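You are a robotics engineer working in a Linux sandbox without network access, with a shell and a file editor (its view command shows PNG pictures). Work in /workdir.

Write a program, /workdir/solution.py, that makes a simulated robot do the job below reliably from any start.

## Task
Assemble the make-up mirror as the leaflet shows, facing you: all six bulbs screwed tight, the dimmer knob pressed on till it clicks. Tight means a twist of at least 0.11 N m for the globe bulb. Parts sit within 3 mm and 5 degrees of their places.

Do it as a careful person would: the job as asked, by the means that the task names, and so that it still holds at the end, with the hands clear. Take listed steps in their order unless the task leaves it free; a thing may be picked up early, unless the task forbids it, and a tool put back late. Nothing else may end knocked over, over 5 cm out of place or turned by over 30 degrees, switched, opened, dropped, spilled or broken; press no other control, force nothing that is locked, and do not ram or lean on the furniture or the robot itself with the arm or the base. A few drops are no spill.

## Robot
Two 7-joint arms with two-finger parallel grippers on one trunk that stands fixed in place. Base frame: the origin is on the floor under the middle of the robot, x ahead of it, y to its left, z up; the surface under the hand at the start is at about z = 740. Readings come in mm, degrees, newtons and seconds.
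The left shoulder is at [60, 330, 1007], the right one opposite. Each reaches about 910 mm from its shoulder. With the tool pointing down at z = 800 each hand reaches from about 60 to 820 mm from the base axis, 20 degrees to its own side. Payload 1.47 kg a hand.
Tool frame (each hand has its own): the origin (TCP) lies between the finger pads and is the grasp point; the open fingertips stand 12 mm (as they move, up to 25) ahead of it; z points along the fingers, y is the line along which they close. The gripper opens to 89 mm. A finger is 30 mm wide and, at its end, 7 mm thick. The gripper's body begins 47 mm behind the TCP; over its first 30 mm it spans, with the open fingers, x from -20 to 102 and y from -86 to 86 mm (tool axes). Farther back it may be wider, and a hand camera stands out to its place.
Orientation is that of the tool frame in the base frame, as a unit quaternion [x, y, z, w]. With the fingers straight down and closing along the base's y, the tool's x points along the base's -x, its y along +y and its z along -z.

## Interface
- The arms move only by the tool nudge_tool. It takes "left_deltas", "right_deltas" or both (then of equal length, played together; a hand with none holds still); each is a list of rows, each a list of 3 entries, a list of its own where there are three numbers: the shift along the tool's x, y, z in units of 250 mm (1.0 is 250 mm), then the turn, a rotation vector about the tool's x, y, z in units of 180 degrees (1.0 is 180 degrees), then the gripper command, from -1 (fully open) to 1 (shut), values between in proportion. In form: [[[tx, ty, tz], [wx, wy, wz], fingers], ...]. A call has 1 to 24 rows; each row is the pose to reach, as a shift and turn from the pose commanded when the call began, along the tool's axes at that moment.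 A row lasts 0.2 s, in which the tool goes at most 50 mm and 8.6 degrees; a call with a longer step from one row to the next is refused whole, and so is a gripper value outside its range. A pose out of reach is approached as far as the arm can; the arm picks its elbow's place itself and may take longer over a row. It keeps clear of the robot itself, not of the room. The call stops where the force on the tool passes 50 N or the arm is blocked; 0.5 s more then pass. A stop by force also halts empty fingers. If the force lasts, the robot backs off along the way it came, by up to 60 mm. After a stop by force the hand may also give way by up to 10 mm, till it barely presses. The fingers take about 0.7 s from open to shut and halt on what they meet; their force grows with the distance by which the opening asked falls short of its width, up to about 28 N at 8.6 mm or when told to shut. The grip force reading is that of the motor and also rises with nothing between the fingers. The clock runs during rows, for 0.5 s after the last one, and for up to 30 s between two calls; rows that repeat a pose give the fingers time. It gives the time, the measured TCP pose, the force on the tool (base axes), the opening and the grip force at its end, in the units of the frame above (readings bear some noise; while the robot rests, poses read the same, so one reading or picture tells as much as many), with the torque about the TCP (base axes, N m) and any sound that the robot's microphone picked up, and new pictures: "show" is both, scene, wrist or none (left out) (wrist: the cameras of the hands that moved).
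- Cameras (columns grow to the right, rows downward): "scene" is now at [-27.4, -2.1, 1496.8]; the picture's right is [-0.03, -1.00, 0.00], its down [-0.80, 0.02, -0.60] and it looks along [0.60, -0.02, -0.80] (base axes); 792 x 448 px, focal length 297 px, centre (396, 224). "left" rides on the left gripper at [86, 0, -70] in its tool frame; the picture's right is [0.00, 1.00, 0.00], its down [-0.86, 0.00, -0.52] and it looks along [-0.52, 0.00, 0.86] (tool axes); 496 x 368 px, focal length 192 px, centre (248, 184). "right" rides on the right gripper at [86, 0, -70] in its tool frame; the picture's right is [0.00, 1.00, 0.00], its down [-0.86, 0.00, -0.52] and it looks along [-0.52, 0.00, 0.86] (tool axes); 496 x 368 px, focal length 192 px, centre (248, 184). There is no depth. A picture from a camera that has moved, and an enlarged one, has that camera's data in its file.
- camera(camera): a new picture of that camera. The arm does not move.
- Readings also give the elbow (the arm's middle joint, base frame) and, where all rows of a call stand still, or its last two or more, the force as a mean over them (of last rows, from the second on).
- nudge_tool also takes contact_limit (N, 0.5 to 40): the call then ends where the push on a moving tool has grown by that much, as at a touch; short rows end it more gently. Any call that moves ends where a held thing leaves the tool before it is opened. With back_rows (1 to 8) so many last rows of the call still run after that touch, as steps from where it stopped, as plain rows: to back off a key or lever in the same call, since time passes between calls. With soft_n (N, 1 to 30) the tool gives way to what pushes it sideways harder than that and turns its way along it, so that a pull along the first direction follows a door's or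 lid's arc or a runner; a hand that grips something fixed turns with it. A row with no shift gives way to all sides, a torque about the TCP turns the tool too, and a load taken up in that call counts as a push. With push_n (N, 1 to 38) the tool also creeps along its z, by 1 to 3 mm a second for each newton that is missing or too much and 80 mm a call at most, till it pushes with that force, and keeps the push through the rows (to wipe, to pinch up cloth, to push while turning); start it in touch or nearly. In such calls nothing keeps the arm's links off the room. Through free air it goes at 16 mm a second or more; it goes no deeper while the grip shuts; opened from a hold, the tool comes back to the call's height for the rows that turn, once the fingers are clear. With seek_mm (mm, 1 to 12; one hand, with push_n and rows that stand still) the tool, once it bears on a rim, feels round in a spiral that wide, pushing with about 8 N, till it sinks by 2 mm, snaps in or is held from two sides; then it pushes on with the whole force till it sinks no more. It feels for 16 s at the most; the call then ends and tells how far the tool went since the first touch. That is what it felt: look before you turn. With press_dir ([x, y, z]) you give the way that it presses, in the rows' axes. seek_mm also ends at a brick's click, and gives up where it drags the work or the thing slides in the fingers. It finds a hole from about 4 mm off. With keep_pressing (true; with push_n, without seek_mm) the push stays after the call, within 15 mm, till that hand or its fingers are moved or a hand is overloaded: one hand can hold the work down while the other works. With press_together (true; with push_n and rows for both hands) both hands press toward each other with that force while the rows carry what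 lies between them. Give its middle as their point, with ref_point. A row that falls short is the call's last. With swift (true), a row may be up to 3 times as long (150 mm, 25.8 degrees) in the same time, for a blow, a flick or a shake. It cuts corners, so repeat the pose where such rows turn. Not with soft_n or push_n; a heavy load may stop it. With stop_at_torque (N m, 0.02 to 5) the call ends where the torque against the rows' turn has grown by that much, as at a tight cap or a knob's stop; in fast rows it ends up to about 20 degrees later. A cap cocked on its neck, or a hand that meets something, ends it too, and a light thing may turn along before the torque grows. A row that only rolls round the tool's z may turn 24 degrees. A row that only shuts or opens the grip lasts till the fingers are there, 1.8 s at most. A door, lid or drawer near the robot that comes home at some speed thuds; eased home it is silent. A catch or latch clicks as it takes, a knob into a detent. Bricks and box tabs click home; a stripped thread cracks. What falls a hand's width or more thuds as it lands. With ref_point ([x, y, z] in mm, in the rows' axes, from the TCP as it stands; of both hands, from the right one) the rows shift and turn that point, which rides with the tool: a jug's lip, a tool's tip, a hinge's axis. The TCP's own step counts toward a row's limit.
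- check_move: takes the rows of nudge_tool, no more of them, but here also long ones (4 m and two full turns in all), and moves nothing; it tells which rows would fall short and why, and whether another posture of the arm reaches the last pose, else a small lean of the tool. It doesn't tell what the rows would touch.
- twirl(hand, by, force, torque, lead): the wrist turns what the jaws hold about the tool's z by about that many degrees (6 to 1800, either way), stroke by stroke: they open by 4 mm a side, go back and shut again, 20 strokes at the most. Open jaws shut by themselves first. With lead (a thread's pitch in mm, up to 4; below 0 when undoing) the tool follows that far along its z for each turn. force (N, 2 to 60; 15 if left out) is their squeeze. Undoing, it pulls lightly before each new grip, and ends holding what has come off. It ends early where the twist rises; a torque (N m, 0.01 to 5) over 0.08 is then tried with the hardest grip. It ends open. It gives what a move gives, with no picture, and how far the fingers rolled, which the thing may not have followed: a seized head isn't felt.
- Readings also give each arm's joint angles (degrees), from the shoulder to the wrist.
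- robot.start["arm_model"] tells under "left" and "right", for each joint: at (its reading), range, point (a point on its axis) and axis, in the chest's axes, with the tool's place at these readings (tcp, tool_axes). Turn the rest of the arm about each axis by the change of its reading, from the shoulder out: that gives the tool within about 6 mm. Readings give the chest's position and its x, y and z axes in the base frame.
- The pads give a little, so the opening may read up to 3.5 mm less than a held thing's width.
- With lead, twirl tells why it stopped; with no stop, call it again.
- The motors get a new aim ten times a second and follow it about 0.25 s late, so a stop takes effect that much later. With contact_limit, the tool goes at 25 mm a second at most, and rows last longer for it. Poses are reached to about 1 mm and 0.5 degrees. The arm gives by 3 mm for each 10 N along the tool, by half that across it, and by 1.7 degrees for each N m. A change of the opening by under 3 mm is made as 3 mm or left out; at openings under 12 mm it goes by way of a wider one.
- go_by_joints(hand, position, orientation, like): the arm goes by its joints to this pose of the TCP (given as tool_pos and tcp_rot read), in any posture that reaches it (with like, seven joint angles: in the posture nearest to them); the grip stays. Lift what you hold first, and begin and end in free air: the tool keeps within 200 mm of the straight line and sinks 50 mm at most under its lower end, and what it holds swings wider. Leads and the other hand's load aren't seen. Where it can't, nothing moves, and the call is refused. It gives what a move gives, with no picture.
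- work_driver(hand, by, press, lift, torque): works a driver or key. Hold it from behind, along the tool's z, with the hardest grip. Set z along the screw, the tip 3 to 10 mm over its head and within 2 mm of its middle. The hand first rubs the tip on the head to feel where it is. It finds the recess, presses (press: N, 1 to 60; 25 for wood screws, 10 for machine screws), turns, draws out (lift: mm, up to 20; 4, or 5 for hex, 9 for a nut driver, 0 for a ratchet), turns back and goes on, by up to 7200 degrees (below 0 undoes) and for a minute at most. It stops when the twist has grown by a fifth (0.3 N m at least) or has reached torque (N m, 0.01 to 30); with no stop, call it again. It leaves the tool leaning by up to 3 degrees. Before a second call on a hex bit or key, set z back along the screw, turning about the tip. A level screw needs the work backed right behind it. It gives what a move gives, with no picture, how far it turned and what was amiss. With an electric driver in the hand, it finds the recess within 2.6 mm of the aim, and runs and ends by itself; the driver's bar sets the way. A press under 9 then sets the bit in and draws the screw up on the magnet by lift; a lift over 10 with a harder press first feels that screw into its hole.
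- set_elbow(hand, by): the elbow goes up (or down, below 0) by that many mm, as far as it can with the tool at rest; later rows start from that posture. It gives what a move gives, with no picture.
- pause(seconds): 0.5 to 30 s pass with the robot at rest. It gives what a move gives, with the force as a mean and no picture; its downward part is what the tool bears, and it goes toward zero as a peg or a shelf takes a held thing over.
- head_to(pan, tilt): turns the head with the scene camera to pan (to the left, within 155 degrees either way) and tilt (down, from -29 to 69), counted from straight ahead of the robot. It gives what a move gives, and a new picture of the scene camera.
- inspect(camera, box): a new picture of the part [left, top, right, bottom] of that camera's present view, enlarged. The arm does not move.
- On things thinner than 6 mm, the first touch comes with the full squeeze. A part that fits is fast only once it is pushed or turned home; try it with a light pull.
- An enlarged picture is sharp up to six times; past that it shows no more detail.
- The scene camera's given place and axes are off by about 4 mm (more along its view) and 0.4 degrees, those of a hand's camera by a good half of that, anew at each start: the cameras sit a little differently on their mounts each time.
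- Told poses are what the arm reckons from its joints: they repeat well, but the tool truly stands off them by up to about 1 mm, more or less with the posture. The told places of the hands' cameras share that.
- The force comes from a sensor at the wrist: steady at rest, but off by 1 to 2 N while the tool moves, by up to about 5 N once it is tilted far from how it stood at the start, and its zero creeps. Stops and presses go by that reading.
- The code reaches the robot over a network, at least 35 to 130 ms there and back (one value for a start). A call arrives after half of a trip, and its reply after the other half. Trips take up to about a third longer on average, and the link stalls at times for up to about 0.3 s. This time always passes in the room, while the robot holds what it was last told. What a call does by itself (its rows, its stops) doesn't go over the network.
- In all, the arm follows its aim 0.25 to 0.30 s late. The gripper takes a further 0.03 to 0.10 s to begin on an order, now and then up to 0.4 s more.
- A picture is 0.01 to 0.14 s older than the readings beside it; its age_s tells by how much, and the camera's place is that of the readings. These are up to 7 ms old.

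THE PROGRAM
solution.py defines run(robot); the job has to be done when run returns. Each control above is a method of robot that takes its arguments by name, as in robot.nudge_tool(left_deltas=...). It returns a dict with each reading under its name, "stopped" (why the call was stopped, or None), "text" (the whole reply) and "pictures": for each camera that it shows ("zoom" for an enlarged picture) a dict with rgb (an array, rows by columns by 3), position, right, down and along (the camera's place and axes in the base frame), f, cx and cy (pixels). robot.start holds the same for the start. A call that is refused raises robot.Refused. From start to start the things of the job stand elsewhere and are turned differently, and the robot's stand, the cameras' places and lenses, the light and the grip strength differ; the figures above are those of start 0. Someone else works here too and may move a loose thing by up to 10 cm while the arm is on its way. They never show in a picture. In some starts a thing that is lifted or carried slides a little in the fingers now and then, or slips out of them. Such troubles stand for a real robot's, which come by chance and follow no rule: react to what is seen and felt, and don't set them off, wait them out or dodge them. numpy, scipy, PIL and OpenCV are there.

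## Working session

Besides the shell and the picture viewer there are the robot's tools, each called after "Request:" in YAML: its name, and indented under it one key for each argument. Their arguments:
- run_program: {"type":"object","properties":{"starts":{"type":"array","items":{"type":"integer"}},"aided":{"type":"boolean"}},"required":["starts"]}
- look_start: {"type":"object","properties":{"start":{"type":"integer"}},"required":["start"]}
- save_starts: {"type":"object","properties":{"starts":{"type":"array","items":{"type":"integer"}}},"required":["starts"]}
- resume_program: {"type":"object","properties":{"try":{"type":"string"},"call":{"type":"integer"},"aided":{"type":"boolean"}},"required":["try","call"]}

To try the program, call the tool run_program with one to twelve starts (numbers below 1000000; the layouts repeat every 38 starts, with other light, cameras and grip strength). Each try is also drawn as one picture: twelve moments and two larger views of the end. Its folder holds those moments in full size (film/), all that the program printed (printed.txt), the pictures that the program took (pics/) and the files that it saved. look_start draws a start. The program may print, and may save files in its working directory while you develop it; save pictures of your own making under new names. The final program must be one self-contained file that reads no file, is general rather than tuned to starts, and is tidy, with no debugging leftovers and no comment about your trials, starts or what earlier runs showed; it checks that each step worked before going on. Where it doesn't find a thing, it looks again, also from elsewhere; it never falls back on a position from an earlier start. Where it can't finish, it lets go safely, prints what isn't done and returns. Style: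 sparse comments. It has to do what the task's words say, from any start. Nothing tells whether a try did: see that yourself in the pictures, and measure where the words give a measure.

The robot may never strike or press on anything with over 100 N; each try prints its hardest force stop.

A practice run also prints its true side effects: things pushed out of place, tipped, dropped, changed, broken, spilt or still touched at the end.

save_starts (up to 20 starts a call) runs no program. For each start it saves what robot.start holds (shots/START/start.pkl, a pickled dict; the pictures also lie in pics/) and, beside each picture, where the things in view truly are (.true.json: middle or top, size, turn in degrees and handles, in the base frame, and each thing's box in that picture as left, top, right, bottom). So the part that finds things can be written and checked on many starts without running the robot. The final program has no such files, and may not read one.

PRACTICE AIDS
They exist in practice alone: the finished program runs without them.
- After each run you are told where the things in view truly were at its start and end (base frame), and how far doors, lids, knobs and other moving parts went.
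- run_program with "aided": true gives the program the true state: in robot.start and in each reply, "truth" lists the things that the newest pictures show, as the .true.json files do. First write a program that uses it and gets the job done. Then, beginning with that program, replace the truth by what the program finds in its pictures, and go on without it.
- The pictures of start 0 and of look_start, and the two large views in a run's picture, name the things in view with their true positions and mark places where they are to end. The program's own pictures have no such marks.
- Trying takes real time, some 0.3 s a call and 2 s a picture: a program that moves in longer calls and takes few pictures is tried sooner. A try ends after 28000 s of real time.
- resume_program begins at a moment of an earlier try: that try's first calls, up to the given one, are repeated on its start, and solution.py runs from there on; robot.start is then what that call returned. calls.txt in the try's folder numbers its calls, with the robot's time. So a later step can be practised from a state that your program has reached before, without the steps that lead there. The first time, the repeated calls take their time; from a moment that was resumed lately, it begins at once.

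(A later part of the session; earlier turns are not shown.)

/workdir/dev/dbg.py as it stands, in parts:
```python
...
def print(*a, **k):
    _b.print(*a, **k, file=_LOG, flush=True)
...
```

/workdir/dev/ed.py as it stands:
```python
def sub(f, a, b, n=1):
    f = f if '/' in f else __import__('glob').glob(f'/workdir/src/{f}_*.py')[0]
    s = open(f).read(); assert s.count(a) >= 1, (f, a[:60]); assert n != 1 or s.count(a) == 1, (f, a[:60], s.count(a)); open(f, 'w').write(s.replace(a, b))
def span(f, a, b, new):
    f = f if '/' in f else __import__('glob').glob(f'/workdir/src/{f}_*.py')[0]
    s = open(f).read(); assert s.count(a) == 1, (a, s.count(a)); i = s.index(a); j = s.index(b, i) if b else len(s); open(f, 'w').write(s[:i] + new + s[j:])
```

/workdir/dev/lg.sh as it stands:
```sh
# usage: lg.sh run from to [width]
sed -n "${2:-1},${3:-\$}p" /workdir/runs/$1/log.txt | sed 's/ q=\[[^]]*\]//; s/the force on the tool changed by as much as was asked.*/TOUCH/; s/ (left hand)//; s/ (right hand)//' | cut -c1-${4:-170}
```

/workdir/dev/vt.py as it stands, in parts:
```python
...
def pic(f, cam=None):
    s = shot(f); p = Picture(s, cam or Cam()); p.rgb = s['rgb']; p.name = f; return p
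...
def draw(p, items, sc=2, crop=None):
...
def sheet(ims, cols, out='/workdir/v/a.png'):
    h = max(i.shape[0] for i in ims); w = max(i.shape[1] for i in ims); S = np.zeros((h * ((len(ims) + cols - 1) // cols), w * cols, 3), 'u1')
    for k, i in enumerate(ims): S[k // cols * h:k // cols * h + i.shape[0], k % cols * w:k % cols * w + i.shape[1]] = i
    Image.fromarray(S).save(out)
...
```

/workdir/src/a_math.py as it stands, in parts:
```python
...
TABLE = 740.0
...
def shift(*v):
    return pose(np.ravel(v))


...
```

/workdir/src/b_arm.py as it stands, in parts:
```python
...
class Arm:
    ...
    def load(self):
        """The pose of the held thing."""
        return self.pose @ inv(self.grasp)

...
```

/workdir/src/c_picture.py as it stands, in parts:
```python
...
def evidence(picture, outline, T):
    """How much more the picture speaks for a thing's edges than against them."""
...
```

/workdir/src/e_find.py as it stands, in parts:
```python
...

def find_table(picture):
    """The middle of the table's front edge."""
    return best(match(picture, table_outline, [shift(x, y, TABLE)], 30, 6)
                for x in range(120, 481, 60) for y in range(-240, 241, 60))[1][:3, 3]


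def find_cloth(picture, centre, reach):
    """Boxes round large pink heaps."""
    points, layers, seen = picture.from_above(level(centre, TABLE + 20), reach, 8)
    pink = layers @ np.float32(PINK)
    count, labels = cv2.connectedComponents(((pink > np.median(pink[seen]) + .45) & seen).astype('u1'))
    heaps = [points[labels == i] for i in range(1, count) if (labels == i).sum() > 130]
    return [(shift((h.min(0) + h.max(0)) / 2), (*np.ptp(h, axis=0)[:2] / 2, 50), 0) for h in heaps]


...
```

```bash
cd /workdir && sh dev/lg.sh 029_start1 676 700 220; sh dev/lg.sh 029_start1 762 782 220; sh dev/lg.sh 029_start2 386 428 200
```

```text
#527 t=786.9 nudg2 L  p=[557.3 1.8 945.0] F=[1.3 -0.4 0.5] T=[-0.18 -0.05 0.06] op=39.2 
#528 t=787.9 nudg2 L  p=[557.3 1.9 944.9] F=[1.3 -0.4 0.4] T=[-0.17 -0.02 0.03] op=39.2 
#529 t=788.9 nudg2 L  p=[557.4 1.8 945.0] F=[1.5 -0.4 0.2] T=[-0.18 -0.03 0.00] op=39.2 
#530 t=789.8 nudg2 L  p=[557.6 1.7 945.1] F=[1.4 -0.3 0.1] T=[-0.20 -0.04 -0.03] op=39.2 
#531 t=790.8 nudg1 L  p=[557.6 2.0 944.8] F=[1.1 0.0 0.1] T=[0.00 -0.05 -0.01] op=48.8 
#532 t=792.0 nudg3 L  p=[492.4 2.4 945.4] F=[1.2 0.0 0.1] T=[0.00 -0.03 -0.02] op=48.8 
   tighten: turned 1082
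== saved c532 at call 532
>> fit_bulb
>> take left bulb 23
!! take: the left arm finds no way there
!! fit_bulb: the left arm finds no way there
Setback: the left arm finds no way there.
>> clear_hand left
>> clear_hand right
>> survey
#533 t=798.0 go_b L  p=[420.6 18.0 1149.0] F=[0.9 -0.3 0.0] T=[0.01 -0.04 0.02] op=48.8 
#534 t=799.9 go_b L  p=[431.4 315.9 1123.9] F=[0.9 -0.1 0.0] T=[0.00 0.06 0.09] op=48.8 
#535 t=801.5 go_b L  p=[315.4 366.9 1102.8] F=[0.5 -0.3 0.1] T=[0.03 0.05 -0.01] op=48.8 
    bulb 37 at [582.1 -376.7 778.3] err [3.1 -1.7 0.3] yaw -26.6/-107.0 tilt 0.0/0 (#542)
    bulb 38 at [489.6 -377.3 757.3] err [-2.4 -11.3 -9.7] yaw -26.6/146.0 tilt 0.0/88 (#542)
    bulb 39 at [438.4 328.8 749.3] err [-9.6 -1.2 -6.7] yaw -26.6/150.0 tilt 0.0/69 (#542)
    bulb 40 at [600.3 126.1 778.3] err [1.3 0.1 0.3] yaw -26.6/-26.0 tilt 0.0/0 (#542)
== saved c542 at call 542
>> fit_bulb
#601 t=887.4 nudg22 R stop_at_torque=0.12 p=[557.4 -146.2 853.0] F=[-0.2 1.4 0.3] T=[0.16 -0.16 0.19] op=38.9 stopped in row 11: the torque grew by the amount asked; the commanded pose is now the measured one
#602 t=888.4 nudg2 R  p=[557.5 -147.7 851.5] F=[0.6 0.4 -0.3] T=[-0.13 -0.08 0.14] op=38.9 
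#603 t=889.5 nudg2 R  p=[557.6 -147.7 851.5] F=[-1.2 -2.1 -0.3] T=[-0.18 -0.10 0.08] op=38.9 
#604 t=890.5 nudg1 R  p=[557.2 -146.7 851.9] F=[-0.4 -0.5 -0.4] T=[0.02 -0.08 0.07] op=49.2 
#605 t=891.7 nudg3 R  p=[492.0 -147.9 853.6] F=[-1.0 -0.5 -0.6] T=[0.02 -0.12 0.10] op=49.2 
   tighten: turned 1075
== saved c605 at call 605
>> fit_bulb
!! fit_bulb: the right arm finds no way back
Setback: the right arm finds no way back.
>> clear_hand left
>> clear_hand right
>> survey
#606 t=893.8 go_b R  p=[391.9 -178.5 1035.7] F=[-0.3 -0.5 -0.7] T=[-0.05 -0.09 0.10] op=49.2 
#607 t=896.4 go_b R  p=[316.2 -365.3 1102.9] F=[-0.3 -0.7 -0.3] T=[0.13 -0.05 0.00] op=49.2 
    bulb 49 at [489.6 -377.3 757.3] err [-2.4 -11.3 -9.7] yaw -26.6/147.0 tilt 0.0/88 (#612)
    bulb 50 at [438.4 328.8 749.3] err [-9.6 -1.2 -6.7] yaw -26.6/150.0 tilt 0.0/69 (#612)
    bulb 51 at [625.9 129.2 749.3] err [26.9 3.2 -28.7] yaw -26.6/-26.0 tilt 0.0/0 (#612)
== saved c612 at call 612
>> fit_bulb
>> look_round left
#315 t=483.4 nudg20 L stop_at_torque=0.12 p=[512.9 95.5 943.5] F=[0.0 1.9 0.7] T=[0.11 0.00 -0.01] op=38.9 stopped in row 4: the torque grew by the amount asked; the commanded pose is now the measured
#316 t=484.4 nudg2 L  p=[513.1 95.4 943.8] F=[0.3 0.5 0.9] T=[-0.22 -0.02 -0.05] op=38.9 
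#317 t=485.5 nudg2 L  p=[513.2 95.3 943.8] F=[-0.1 0.5 0.6] T=[-0.23 0.03 -0.11] op=38.9 
#318 t=486.5 nudg1 L  p=[513.2 95.3 943.8] F=[0.0 0.7 0.3] T=[-0.05 0.02 -0.13] op=49.1 
#319 t=487.7 nudg3 L  p=[448.5 95.8 943.9] F=[0.0 0.4 0.3] T=[-0.05 0.02 -0.09] op=49.1 
   tighten: turned 1076
== saved c319 at call 319
>> fit_bulb
>> take left bulb 38
!! take: the left arm finds no way there
!! fit_bulb: the left arm finds no way there
Setback: the left arm finds no way there.
>> clear_hand left
>> clear_hand right
>> survey
#320 t=494.4 go_b L  p=[371.7 97.5 960.7] F=[0.0 0.6 0.0] T=[-0.07 -0.03 -0.08] op=49.1 
#321 t=496.6 go_b L  p=[315.8 366.2 1102.5] F=[-0.2 0.5 -0.5] T=[-0.07 -0.02 0.01] op=49.1 
    bulb 50 at [492.0 -192.2 778.3] err [-0.0 -0.2 0.3] yaw -26.6/-88.0 tilt 0.0/0 (#326)
    bulb 51 at [549.6 273.0 778.3] err [-0.4 -1.0 0.3] yaw -26.6/141.0 tilt 0.0/0 (#326)
    bulb 52 at [551.0 -187.7 778.3] err [0.0 1.3 0.3] yaw -26.6/-51.0 tilt 0.0/0 (#326)
== saved c326 at call 326
>> fit_bulb
>> look_round right
#327 t=502.7 nudg8 R  p=[455.2 -184.0 933.5] F=[0.3 -0.5 0.5] T=[0.11 0.06 0.04] op=44.7 
    bulb 50 at [491.2 -192.6 779.8] err [-0.8 -0.6 1.8] yaw -26.6/-88.0 tilt 0.0/0 (#331)
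    bulb 52 at [550.9 -189.9 779.4] err [-0.1 -0.9 1.4] yaw -26.6/-51.0 tilt 0.0/0 (#331)
    bulb 53 at [586.3 -218.9 761.7] err [8.3 -12.9 -2.3] yaw -85.7/151.0 tilt 52.3/69 (#331)
>> take right bulb 50
#332 t=506.4 nudg6 R  p=[491.3 -191.7 866.7] F=[0.3 -0.3 0.4] T=[0.07 0.02 0.00] op=50.8 
#334 t=507.6 nudg1 R  p=[490.3 -192.1 829.1] F=[0.1 -0.3 0.6] T=[0.08 -0.01 0.00] op=50.8 
#335 t=509.8 nudg8 R contact_limit=5 p=[491.9 -192.0 798.7] F=[-0.1 -0.3 0.4] T=[0.06 -0.03 0.00] op=50.8 
#336 t=511.0 nudg1 R  p=[491.9 -192.0 798.9] F=[-0.2 -0.2 0.9] T=[0.07 -0.04 0.00] op=39.3 
   grasp [-0.5 0.2 9.0] axis [-0.00 0.00 1.00] tool [0.00 -0.00 -1.00]
#337 t=512.6 nudg5 R  p=[492.1 -191.8 868.7] F=[0.3 -0.4 0.3] T=[0.09 0.03 0.00] op=39.3 
   check_bulb: grasp [-0.50 0.53 9.61] axis [-0.007 -0.010 1.000]
!! face_socket: the right arm finds no way there
!! fit_bulb: the right arm finds no way there
Setback: the right arm finds no way there.
>> clear_hand left
>> clear_hand right
>> set_down right
#339 t=518.9 nudg2 R  p=[491.1 -191.9 859.2] F=[0.3 -0.2 0.3] T=[0.05 0.03 -0.01] op=39.3 
#340 t=520.2 nudg3 R  p=[492.5 -191.1 816.1] F=[0.3 -0.1 0.5] T=[0.02 0.00 0.00] op=39.3 
```

View /workdir/runs/029_start1/film.png

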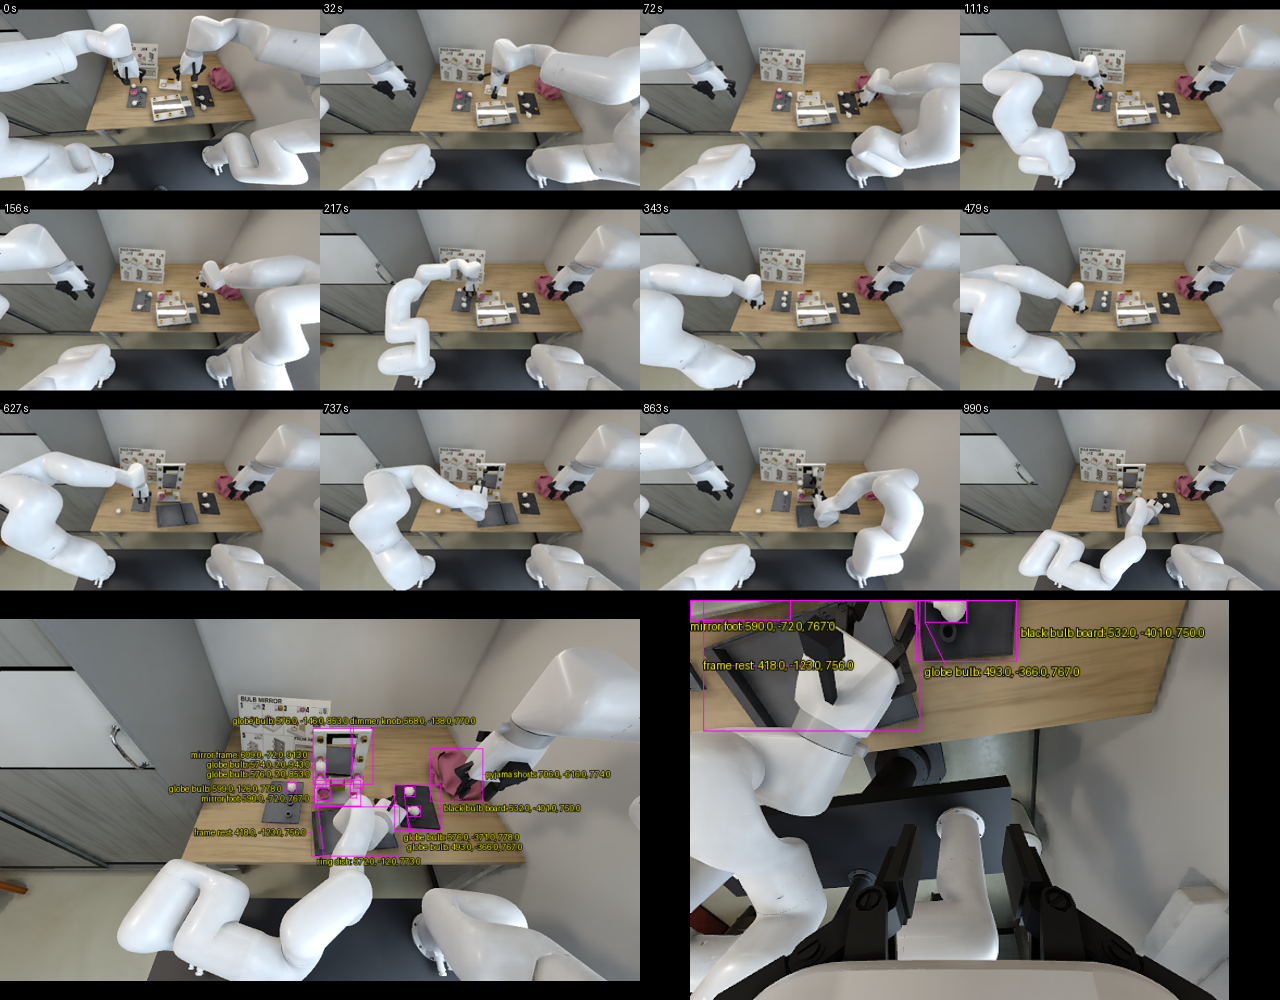

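```bash
cd /workdir && cat > dev/lay.py <<'E'
exec(open('/workdir/dev/vt.py').read())
def truth(s):
    L = []
    for c in ['scene', 'left', 'right']:
        for t in json.load(open(f'/workdir/shots/{s}/pics/000_{c}.true.json'))['things']:
            if not any(t['name'] == u['name'] and t['centre'] == u['centre'] for u in L): L.append(t)
    return L
if __name__ == '__main__':
  for s in range(20):
    L = truth(s); p = pic(f'/workdir/shots/{s}/pics/000_scene.png'); T = find_table(p)
    def g(k): return [t for t in L if k in t['name']]
    def r(t): return (np.array(t['centre']) - T).round().astype(int).tolist()
    print(s, 'table', T[:2].round(), 'frame', r(g('mirror frame')[0])[:2], g('mirror frame')[0]['yaw'], 'boards', [(r(t)[:2], t['yaw']) for t in g('board')], 'knob', [r(t) for t in g('knob')], 'dish', [r(t) for t in g('dish')], 'leaf', [(r(t)[:2], t['yaw']) for t in g('leaflet')])
    print('    ', [(r(t), t['tilt']) for t in g('globe')], [(t['name'], r(t)) for t in L if not any(k in t['name'] for k in ('bulb', 'mirror', 'knob', 'dish', 'rest'))])
E
python3 dev/lay.py
```

```text
0 table [247.  30.] frame [188, 6] -2.0 boards [([307, 269], -88.0), ([308, -265], -90.0)] knob [[318, -245, 17]] dish [[335, 300, 21]] leaf [([568, 390], -92.0)]
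     [([105, 217, 16], 69), ([267, 304, 24], 69), ([329, 215, 26], 79), ([378, -211, 24], 69), ([307, -131, 16], 69), ([139, -407, 16], 69)] []
1 table [ 259. -123.] frame [159, 4] 6.0 boards [([297, 278], -92.0), ([272, -278], -95.0)] knob [[204, -323, 17]] dish [[328, 306, 21]] leaf []
     [([222, 285, 24], 70), ([337, 209, 29], 93), ([406, 314, 24], 68), ([154, -243, 21], 92), ([233, -243, 27], 88), ([363, -224, 24], 70)] []
2 table [233.  30.] frame [135, 16] 5.0 boards [([275, -251], -88.0), ([272, 275], -90.0)] knob [[305, -302, 17]] dish [[302, 305, 21]] leaf []
     [([232, 312, 24], 69), ([326, 440, 19], 88), ([350, 288, 24], 69), ([201, -310, 25], 74), ([259, -222, 38], 0), ([354, -235, 24], 69)] []
3 table [ 234. -113.] frame [151, 11] -2.0 boards [([271, 268], -90.0), ([272, -273], -84.0)] knob [[340, -293, 17]] dish [[301, 298, 21]] leaf [([594, 298], -75.0)]
     [([196, 238, 38], 0), ([212, 320, 24], 69), ([265, 143, 16], 69), ([186, -225, 24], 69), ([308, -206, 28], 89), ([103, -221, 16], 69)] []
4 table [307.  30.] frame [188, 9] 0.0 boards [([275, -278], -88.0), ([298, 275], -90.0)] knob [[184, -337, 17]] dish [[254, 322, 21]] leaf []
     [([96, 182, 16], 69), ([449, 175, 16], 69), ([349, 343, 24], 70), ([243, -213, 29], 89), ([260, -308, 24], 69), ([357, -297, 24], 69)] []
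5 table [227.  42.] frame [179, -13] 8.0 boards [([278, 263], -90.0), ([278, -277], -90.0)] knob [[300, -264, 17]] dish [[308, 293, 21]] leaf [([564, 364], -82.0)]
     [([176, 293, 24], 71), ([84, 255, 16], 69), ([320, 202, 25], 72), ([200, -350, 24], 70), ([348, -348, 24], 70), ([360, -204, 24], 68)] []
6 table [184.  90.] frame [155, 5] -3.0 boards [([271, 265], -90.0), ([261, -278], -93.0)] knob [[255, -277, 17]] dish [[198, 304, 21]] leaf [([526, 359], -88.0)]
     [([347, 223, 28], 90), ([230, 209, 24], 69), ([329, 270, 24], 69), ([326, -354, 24], 69), ([234, -311, 24], 69), ([340, -273, 24], 69)] []
7 table [253.  43.] frame [175, -6] 0.0 boards [([302, 263], -94.0), ([290, -270], -86.0)] knob [[239, -325, 17]] dish [[304, 285, 21]] leaf []
     [([213, 304, 24], 69), ([101, 173, 16], 69), ([375, 205, 24], 69), ([172, -302, 21], 93), ([377, -309, 24], 69), ([293, -314, 24], 69)] []
8 table [238.  78.] frame [116, -3] 1.0 boards [([267, -271], -97.0), ([252, 283], -97.0)] knob [[332, -336, 17]] dish [[219, 336, 21]] leaf []
     [([173, 263, 38], 0), ([393, 203, 16], 69), ([287, 206, 24], 69), ([185, -255, 27], 88), ([269, -288, 24], 69), ([226, -383, 16], 70)] []
9 table [ 252. -121.] frame [210, 7] 7.0 boards [([299, 297], -96.0), ([296, -275], -91.0)] knob [[387, -258, 17]] dish [[333, 323, 21]] leaf []
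     [([222, 275, 38], 0), ([224, 360, 25], 73), ([476, 345, 16], 69), ([272, -219, 24], 70), ([376, -334, 25], 74), ([230, -295, 24], 69)] []
10 table [180.  30.] frame [142, 9] 4.0 boards [([275, 302], -94.0), ([261, -297], -78.0)] knob [[304, -231, 17]] dish [[204, 351, 21]] leaf [([549, 340], -92.0)]
     [([292, 342, 24], 69), ([287, 252, 28], 90), ([380, 319, 24], 70), ([220, -250, 25], 73), ([296, -304, 24], 69), ([231, -348, 24], 69)] []
11 table [ 360. -114.] frame [193, -17] 1.0 boards [] knob [[303, -328, 17]] dish [[313, 317, 21]] leaf []
     [([244, 203, 25], 74), ([326, 206, 27], 85), ([226, 295, 24], 69), ([391, -344, 24], 71), ([250, -308, 24], 69), ([307, -136, 16], 69)] [('right wardrobe door', [283, 1106, 389])]
12 table [ 367. -115.] frame [159, 12] -3.0 boards [([288, 284], -93.0), ([282, -283], -84.0)] knob [[235, -265, 17]] dish [[319, 312, 21]] leaf []
     [([167, 285, 20], 92), ([399, 335, 24], 68), ([311, 231, 24], 70), ([395, -319, 24], 68), ([323, -120, 16], 69), ([247, -312, 24], 69)] []
13 table [246. -61.] frame [191, 5] -1.0 boards [([301, 297], -106.0), ([296, -272], -83.0)] knob [[217, -338, 17]] dish [[358, 338, 23]] leaf []
     [([440, 335, 16], 69), ([276, 343, 24], 69), ([257, 246, 24], 69), ([209, -191, 19], 88), ([396, -308, 24], 69), ([314, -303, 24], 69)] []
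14 table [254. -59.] frame [183, -20] 1.0 boards [([301, 264], -90.0), ([301, -276], -90.0)] knob [[334, -334, 17]] dish [[383, 315, 21]] leaf []
     [([129, 146, 16], 69), ([235, 312, 24], 69), ([407, 214, 24], 70), ([199, -244, 29], 87), ([176, -370, 26], 123), ([382, -236, 27], 88)] []
15 table [248.  43.] frame [183, -8] -6.0 boards [([307, 262], -90.0), ([309, -296], -91.0)] knob [[249, -321, 17]] dish [[337, 292, 21]] leaf []
     [([332, 116, 16], 69), ([412, 319, 27], 88), ([252, 291, 24], 69), ([264, -241, 25], 76), ([368, -325, 24], 69), ([345, -107, 16], 69)] []
16 table [ 302. -114.] frame [104, 5] 1.0 boards [([253, 269], -90.0), ([253, -271], -90.0)] knob [[267, -288, 17]] dish [[263, 316, 21]] leaf []
     [([235, 214, 27], 88), ([112, 289, 16], 70), ([377, 178, 26], 123), ([178, -202, 24], 70), ([373, -249, 21], 92), ([335, -316, 25], 72)] []
17 table [180. -66.] frame [155, 1] -2.0 boards [([275, 271], -90.0), ([273, -275], -97.0)] knob [[254, -328, 17]] dish [[329, 312, 21]] leaf [([615, 295], -102.0)]
     [([254, 310, 24], 69), ([260, 241, 38], 0), ([444, 296, 19], 88), ([200, -296, 24], 70), ([226, -248, 24], 69), ([363, -260, 24], 69)] []
18 table [256.  31.] frame [175, -3] 5.0 boards [([296, 280], -93.0), ([299, -266], -90.0)] knob [[426, -283, 9]] dish [[380, 322, 21]] leaf []
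     [([237, 234, 24], 69), ([463, 192, 16], 69), ([351, 222, 24], 69), ([133, -211, 19], 88), ([477, -119, 16], 69), ([323, -299, 24], 69)] []
19 table [126.  42.] frame [244, 0] 1.0 boards [([365, 283], -96.0), ([381, -273], -83.0)] knob [[464, -224, 17]] dish [[368, 325, 21]] leaf []
     [([243, 273, 20], 92), ([515, 219, 19], 88), ([430, 271, 24], 69), ([299, -220, 25], 73), ([395, -218, 27], 88), ([310, -302, 24], 69)] []
```

```bash
cd /workdir && cat > dev/u4.py <<'E'
exec(open('/workdir/dev/vt.py').read())
ims = []
for s in (19, 16, 9, 8):
    p = pic(f'/workdir/shots/{s}/pics/000_scene.png'); T = find_table(p)
    ims.append(draw(p, [(table_outline, shift(T))], 1))
sheet(ims, 2)
E
python3 dev/u4.py; sh dev/lg.sh 029_start2 140 162 200
```

```text
#108 t=154.3 nudg9 R contact_limit=2.5 p=[558.7 -197.8 809.1] F=[-0.2 0.3 0.3] T=[-0.09 -0.10 -0.01] op=39.7 stopped in row 5: TOUCH
#109 t=155.7 nudg4 R push_n=5 p=[558.5 -198.0 801.6] F=[0.0 0.2 0.3] T=[-0.05 -0.06 0.02] op=39.7 
#110 t=157.1 nudg1 R  p=[558.6 -198.0 802.6] F=[0.0 0.2 0.4] T=[-0.05 -0.04 0.02] op=50.8 
#111 t=158.3 nudg3 R  p=[587.4 -235.9 846.2] F=[-0.3 0.5 0.4] T=[-0.08 -0.07 0.01] op=50.8 
>> stand_bulb right bulb 25
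>> take right bulb 25
#112 t=162.9 go_b R  p=[597.5 -257.4 841.3] F=[-0.1 -0.1 0.4] T=[0.00 -0.03 -0.02] op=50.8 
!! take: the bulb is not where it was
!! stand_bulb: the bulb is not where it was
!! fit_frame: the bulb is not where it was
Setback: the bulb is not where it was.
>> clear_hand left
>> clear_hand right
>> survey
#114 t=166.0 go_b R  p=[315.5 -365.9 1102.7] F=[-0.1 0.0 0.4] T=[0.03 -0.02 0.00] op=50.8 
    frame at [367.7 45.3 789.0] err [-0.3 -0.7 0.0] yaw 4.6/5.0 tilt 0.0/0 (#121)
    bulb 37 at [492.0 -192.2 778.3] err [-0.0 -0.2 0.3] yaw -26.6/-88.0 tilt 0.0/0 (#121)
    bulb 38 at [578.6 308.9 757.3] err [-4.4 -9.1 -6.7] yaw -26.6/148.0 tilt 0.0/69 (#121)
    bulb 39 at [569.1 477.5 749.3] err [10.1 7.5 -9.7] yaw -26.6/-52.0 tilt 0.0/88 (#121)
    bulb 40 at [466.9 330.8 757.3] err [1.9 -11.2 -6.7] yaw -26.6/78.0 tilt 0.0/69 (#121)
    bulb 41 at [551.0 -187.7 778.3] err [0.0 1.3 0.3] yaw -26.6/-51.0 tilt 0.0/0 (#121)
== saved c121 at call 121
>> fit_frame
```

View /workdir/v/a.png

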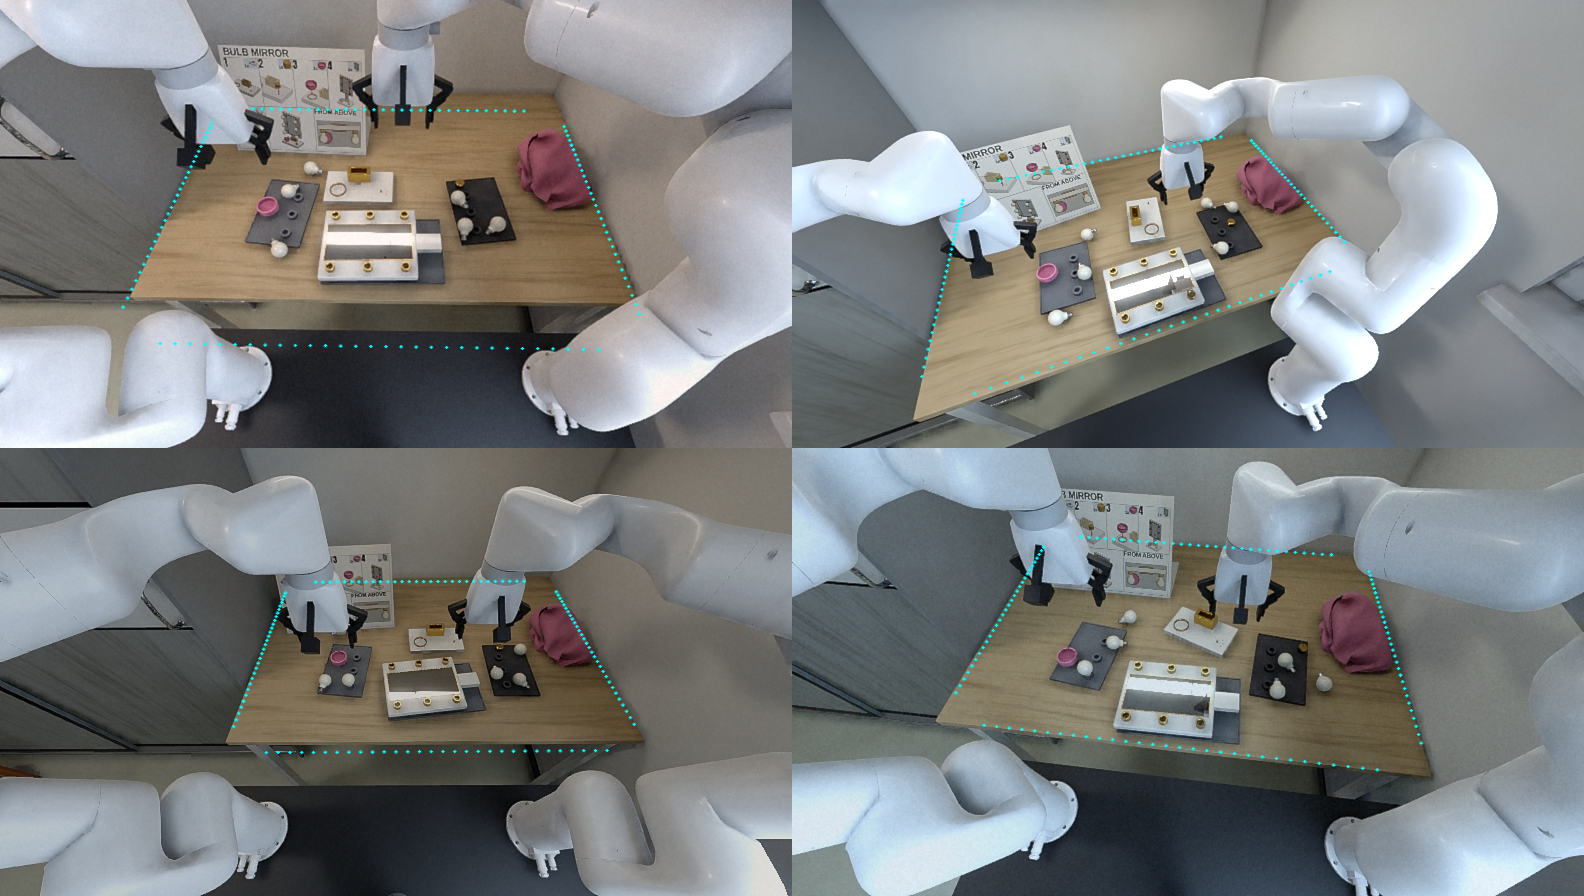

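```bash
cd /workdir && cat > /tmp/p1.py <<'E'
exec(open('/workdir/dev/ed.py').read())
span('e', 'def find_table(picture):', 'def find_cloth', '''def find_table(picture):
    """The middle of the table's front edge."""
    point = np.array([280, 0, TABLE])
    for way in (Y, X, Y):
        point = max((point + s * way for s in range(-260, 261, 3)), key=lambda p: evidence(picture, table_outline, shift(p)))
    return point


''')
E
python3 /tmp/p1.py; python3 dev/lay.py | grep table | cut -c1-120; python3 dev/u4.py; python3 - <<'E'
exec(open('/workdir/dev/vt.py').read())
for d in sorted(glob.glob('/workdir/runs/029*')+glob.glob('/workdir/runs/009*')):
    f = sorted(glob.glob(d+'/pics/*_scene.png'))
    print(d, [find_table(pic(x))[:2] for x in f[:2]])
E
```

```text
0 table [269.  35.] frame [166, 1] -2.0 boards [([285, 264], -88.0), ([286, -270], -90.0)] knob [[296, -250, 17]] dish [
1 table [ 275. -118.] frame [143, -1] 6.0 boards [([281, 273], -92.0), ([256, -283], -95.0)] knob [[188, -328, 17]] dish
2 table [224.  38.] frame [144, 8] 5.0 boards [([284, -259], -88.0), ([281, 267], -90.0)] knob [[314, -310, 17]] dish [[
3 table [ 221. -115.] frame [164, 13] -2.0 boards [([284, 270], -90.0), ([285, -271], -84.0)] knob [[353, -291, 17]] dis
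4 table [323.  38.] frame [172, 1] 0.0 boards [([259, -286], -88.0), ([282, 267], -90.0)] knob [[168, -345, 17]] dish [[
5 table [218.  41.] frame [188, -12] 8.0 boards [([287, 264], -90.0), ([287, -276], -90.0)] knob [[309, -263, 17]] dish 
6 table [182.  86.] frame [157, 9] -3.0 boards [([273, 269], -90.0), ([263, -274], -93.0)] knob [[257, -273, 17]] dish [
7 table [278.  32.] frame [150, 5] 0.0 boards [([277, 274], -94.0), ([265, -259], -86.0)] knob [[214, -314, 17]] dish [[
8 table [230.  80.] frame [124, -5] 1.0 boards [([275, -273], -97.0), ([260, 281], -97.0)] knob [[340, -338, 17]] dish [
9 table [ 272. -121.] frame [190, 7] 7.0 boards [([279, 297], -96.0), ([276, -275], -91.0)] knob [[367, -258, 17]] dish 
10 table [176.  38.] frame [146, 1] 4.0 boards [([279, 294], -94.0), ([265, -305], -78.0)] knob [[308, -239, 17]] dish [
11 table [ 368. -115.] frame [185, -16] 1.0 boards [] knob [[295, -327, 17]] dish [[305, 318, 21]] leaf []
12 table [ 368. -109.] frame [158, 6] -3.0 boards [([287, 278], -93.0), ([281, -289], -84.0)] knob [[234, -271, 17]] dis
13 table [272. -58.] frame [165, 2] -1.0 boards [([275, 294], -106.0), ([270, -275], -83.0)] knob [[191, -341, 17]] dish
14 table [272. -61.] frame [165, -18] 1.0 boards [([283, 266], -90.0), ([283, -274], -90.0)] knob [[316, -332, 17]] dish
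15 table [272.  38.] frame [159, -3] -6.0 boards [([283, 267], -90.0), ([285, -291], -91.0)] knob [[225, -316, 17]] dish
16 table [ 281. -115.] frame [125, 6] 1.0 boards [([274, 270], -90.0), ([274, -270], -90.0)] knob [[288, -287, 17]] dish
17 table [179. -67.] frame [156, 2] -2.0 boards [([276, 272], -90.0), ([274, -274], -97.0)] knob [[255, -327, 17]] dish 
18 table [272.  26.] frame [159, 2] 5.0 boards [([280, 285], -93.0), ([283, -261], -90.0)] knob [[410, -278, 9]] dish [[
19 table [224.  35.] frame [146, 7] 1.0 boards [([267, 290], -96.0), ([283, -266], -83.0)] knob [[366, -217, 17]] dish [
/workdir/runs/009_start1 [array([ 275., -118.]), array([ 278., -118.])]
/workdir/runs/009_start11 [array([ 368., -115.]), array([ 365., -115.])]
/workdir/runs/009_start13 [array([272., -58.]), array([272., -58.])]
/workdir/runs/009_start14 [array([272., -61.]), array([272., -64.])]
/workdir/runs/009_start16 [array([ 281., -115.]), array([ 284., -109.])]
/workdir/runs/009_start18 [array([272.,  26.]), array([272.,  26.])]
/workdir/runs/009_start2 [array([224.,  38.]), array([224.,  38.])]
/workdir/runs/009_start3 [array([ 221., -115.]), array([ 221., -115.])]
/workdir/runs/009_start4 [array([323.,  38.]), array([323.,  38.])]
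/workdir/runs/009_start6 [array([182.,  86.]), array([185.,  86.])]
/workdir/runs/029_start1 [array([ 275., -118.]), array([ 275., -118.])]
/workdir/runs/029_start11 [array([ 368., -115.]), array([ 365., -115.])]
/workdir/runs/029_start2 [array([224.,  38.]), array([224.,  38.])]
/workdir/runs/029_start6 [array([182.,  86.]), array([185.,  86.])]
```

```bash
cd /workdir && cat dev/pc.py; python3 dev/pc.py 029_start2 113 && cp v/a.png v/b.png
```

```text
"""call number -> picture file of a whole try"""
import glob, re
def picmap(run):
    n, out = 0, {}
    calls = [l for l in open(f'/workdir/runs/{run}/calls.txt') if re.match(r'\s*\d+', l)]
    Z = sorted(glob.glob(f'/workdir/runs/{run}/pics/*_zoom.png'), key=lambda f: int(f.split('/')[-1].split('_')[0]))
    I = [int(re.match(r'\s*(\d+)', l)[1]) for l in calls if 'inspect' in l]
    return dict(zip(I, Z))
if __name__ == '__main__':
    import sys
    from PIL import Image
    m = picmap(sys.argv[1]); ims = [Image.open(m[int(c)]).resize((496, 368)) for c in sys.argv[2:]]; w = min(3, len(ims))
    S = Image.new('RGB', (496 * w, 368 * ((len(ims) + w - 1) // w)))
    for i, im in enumerate(ims): S.paste(im, (i % w * 496, i // w * 368))
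    S.save('/workdir/v/a.png')
```

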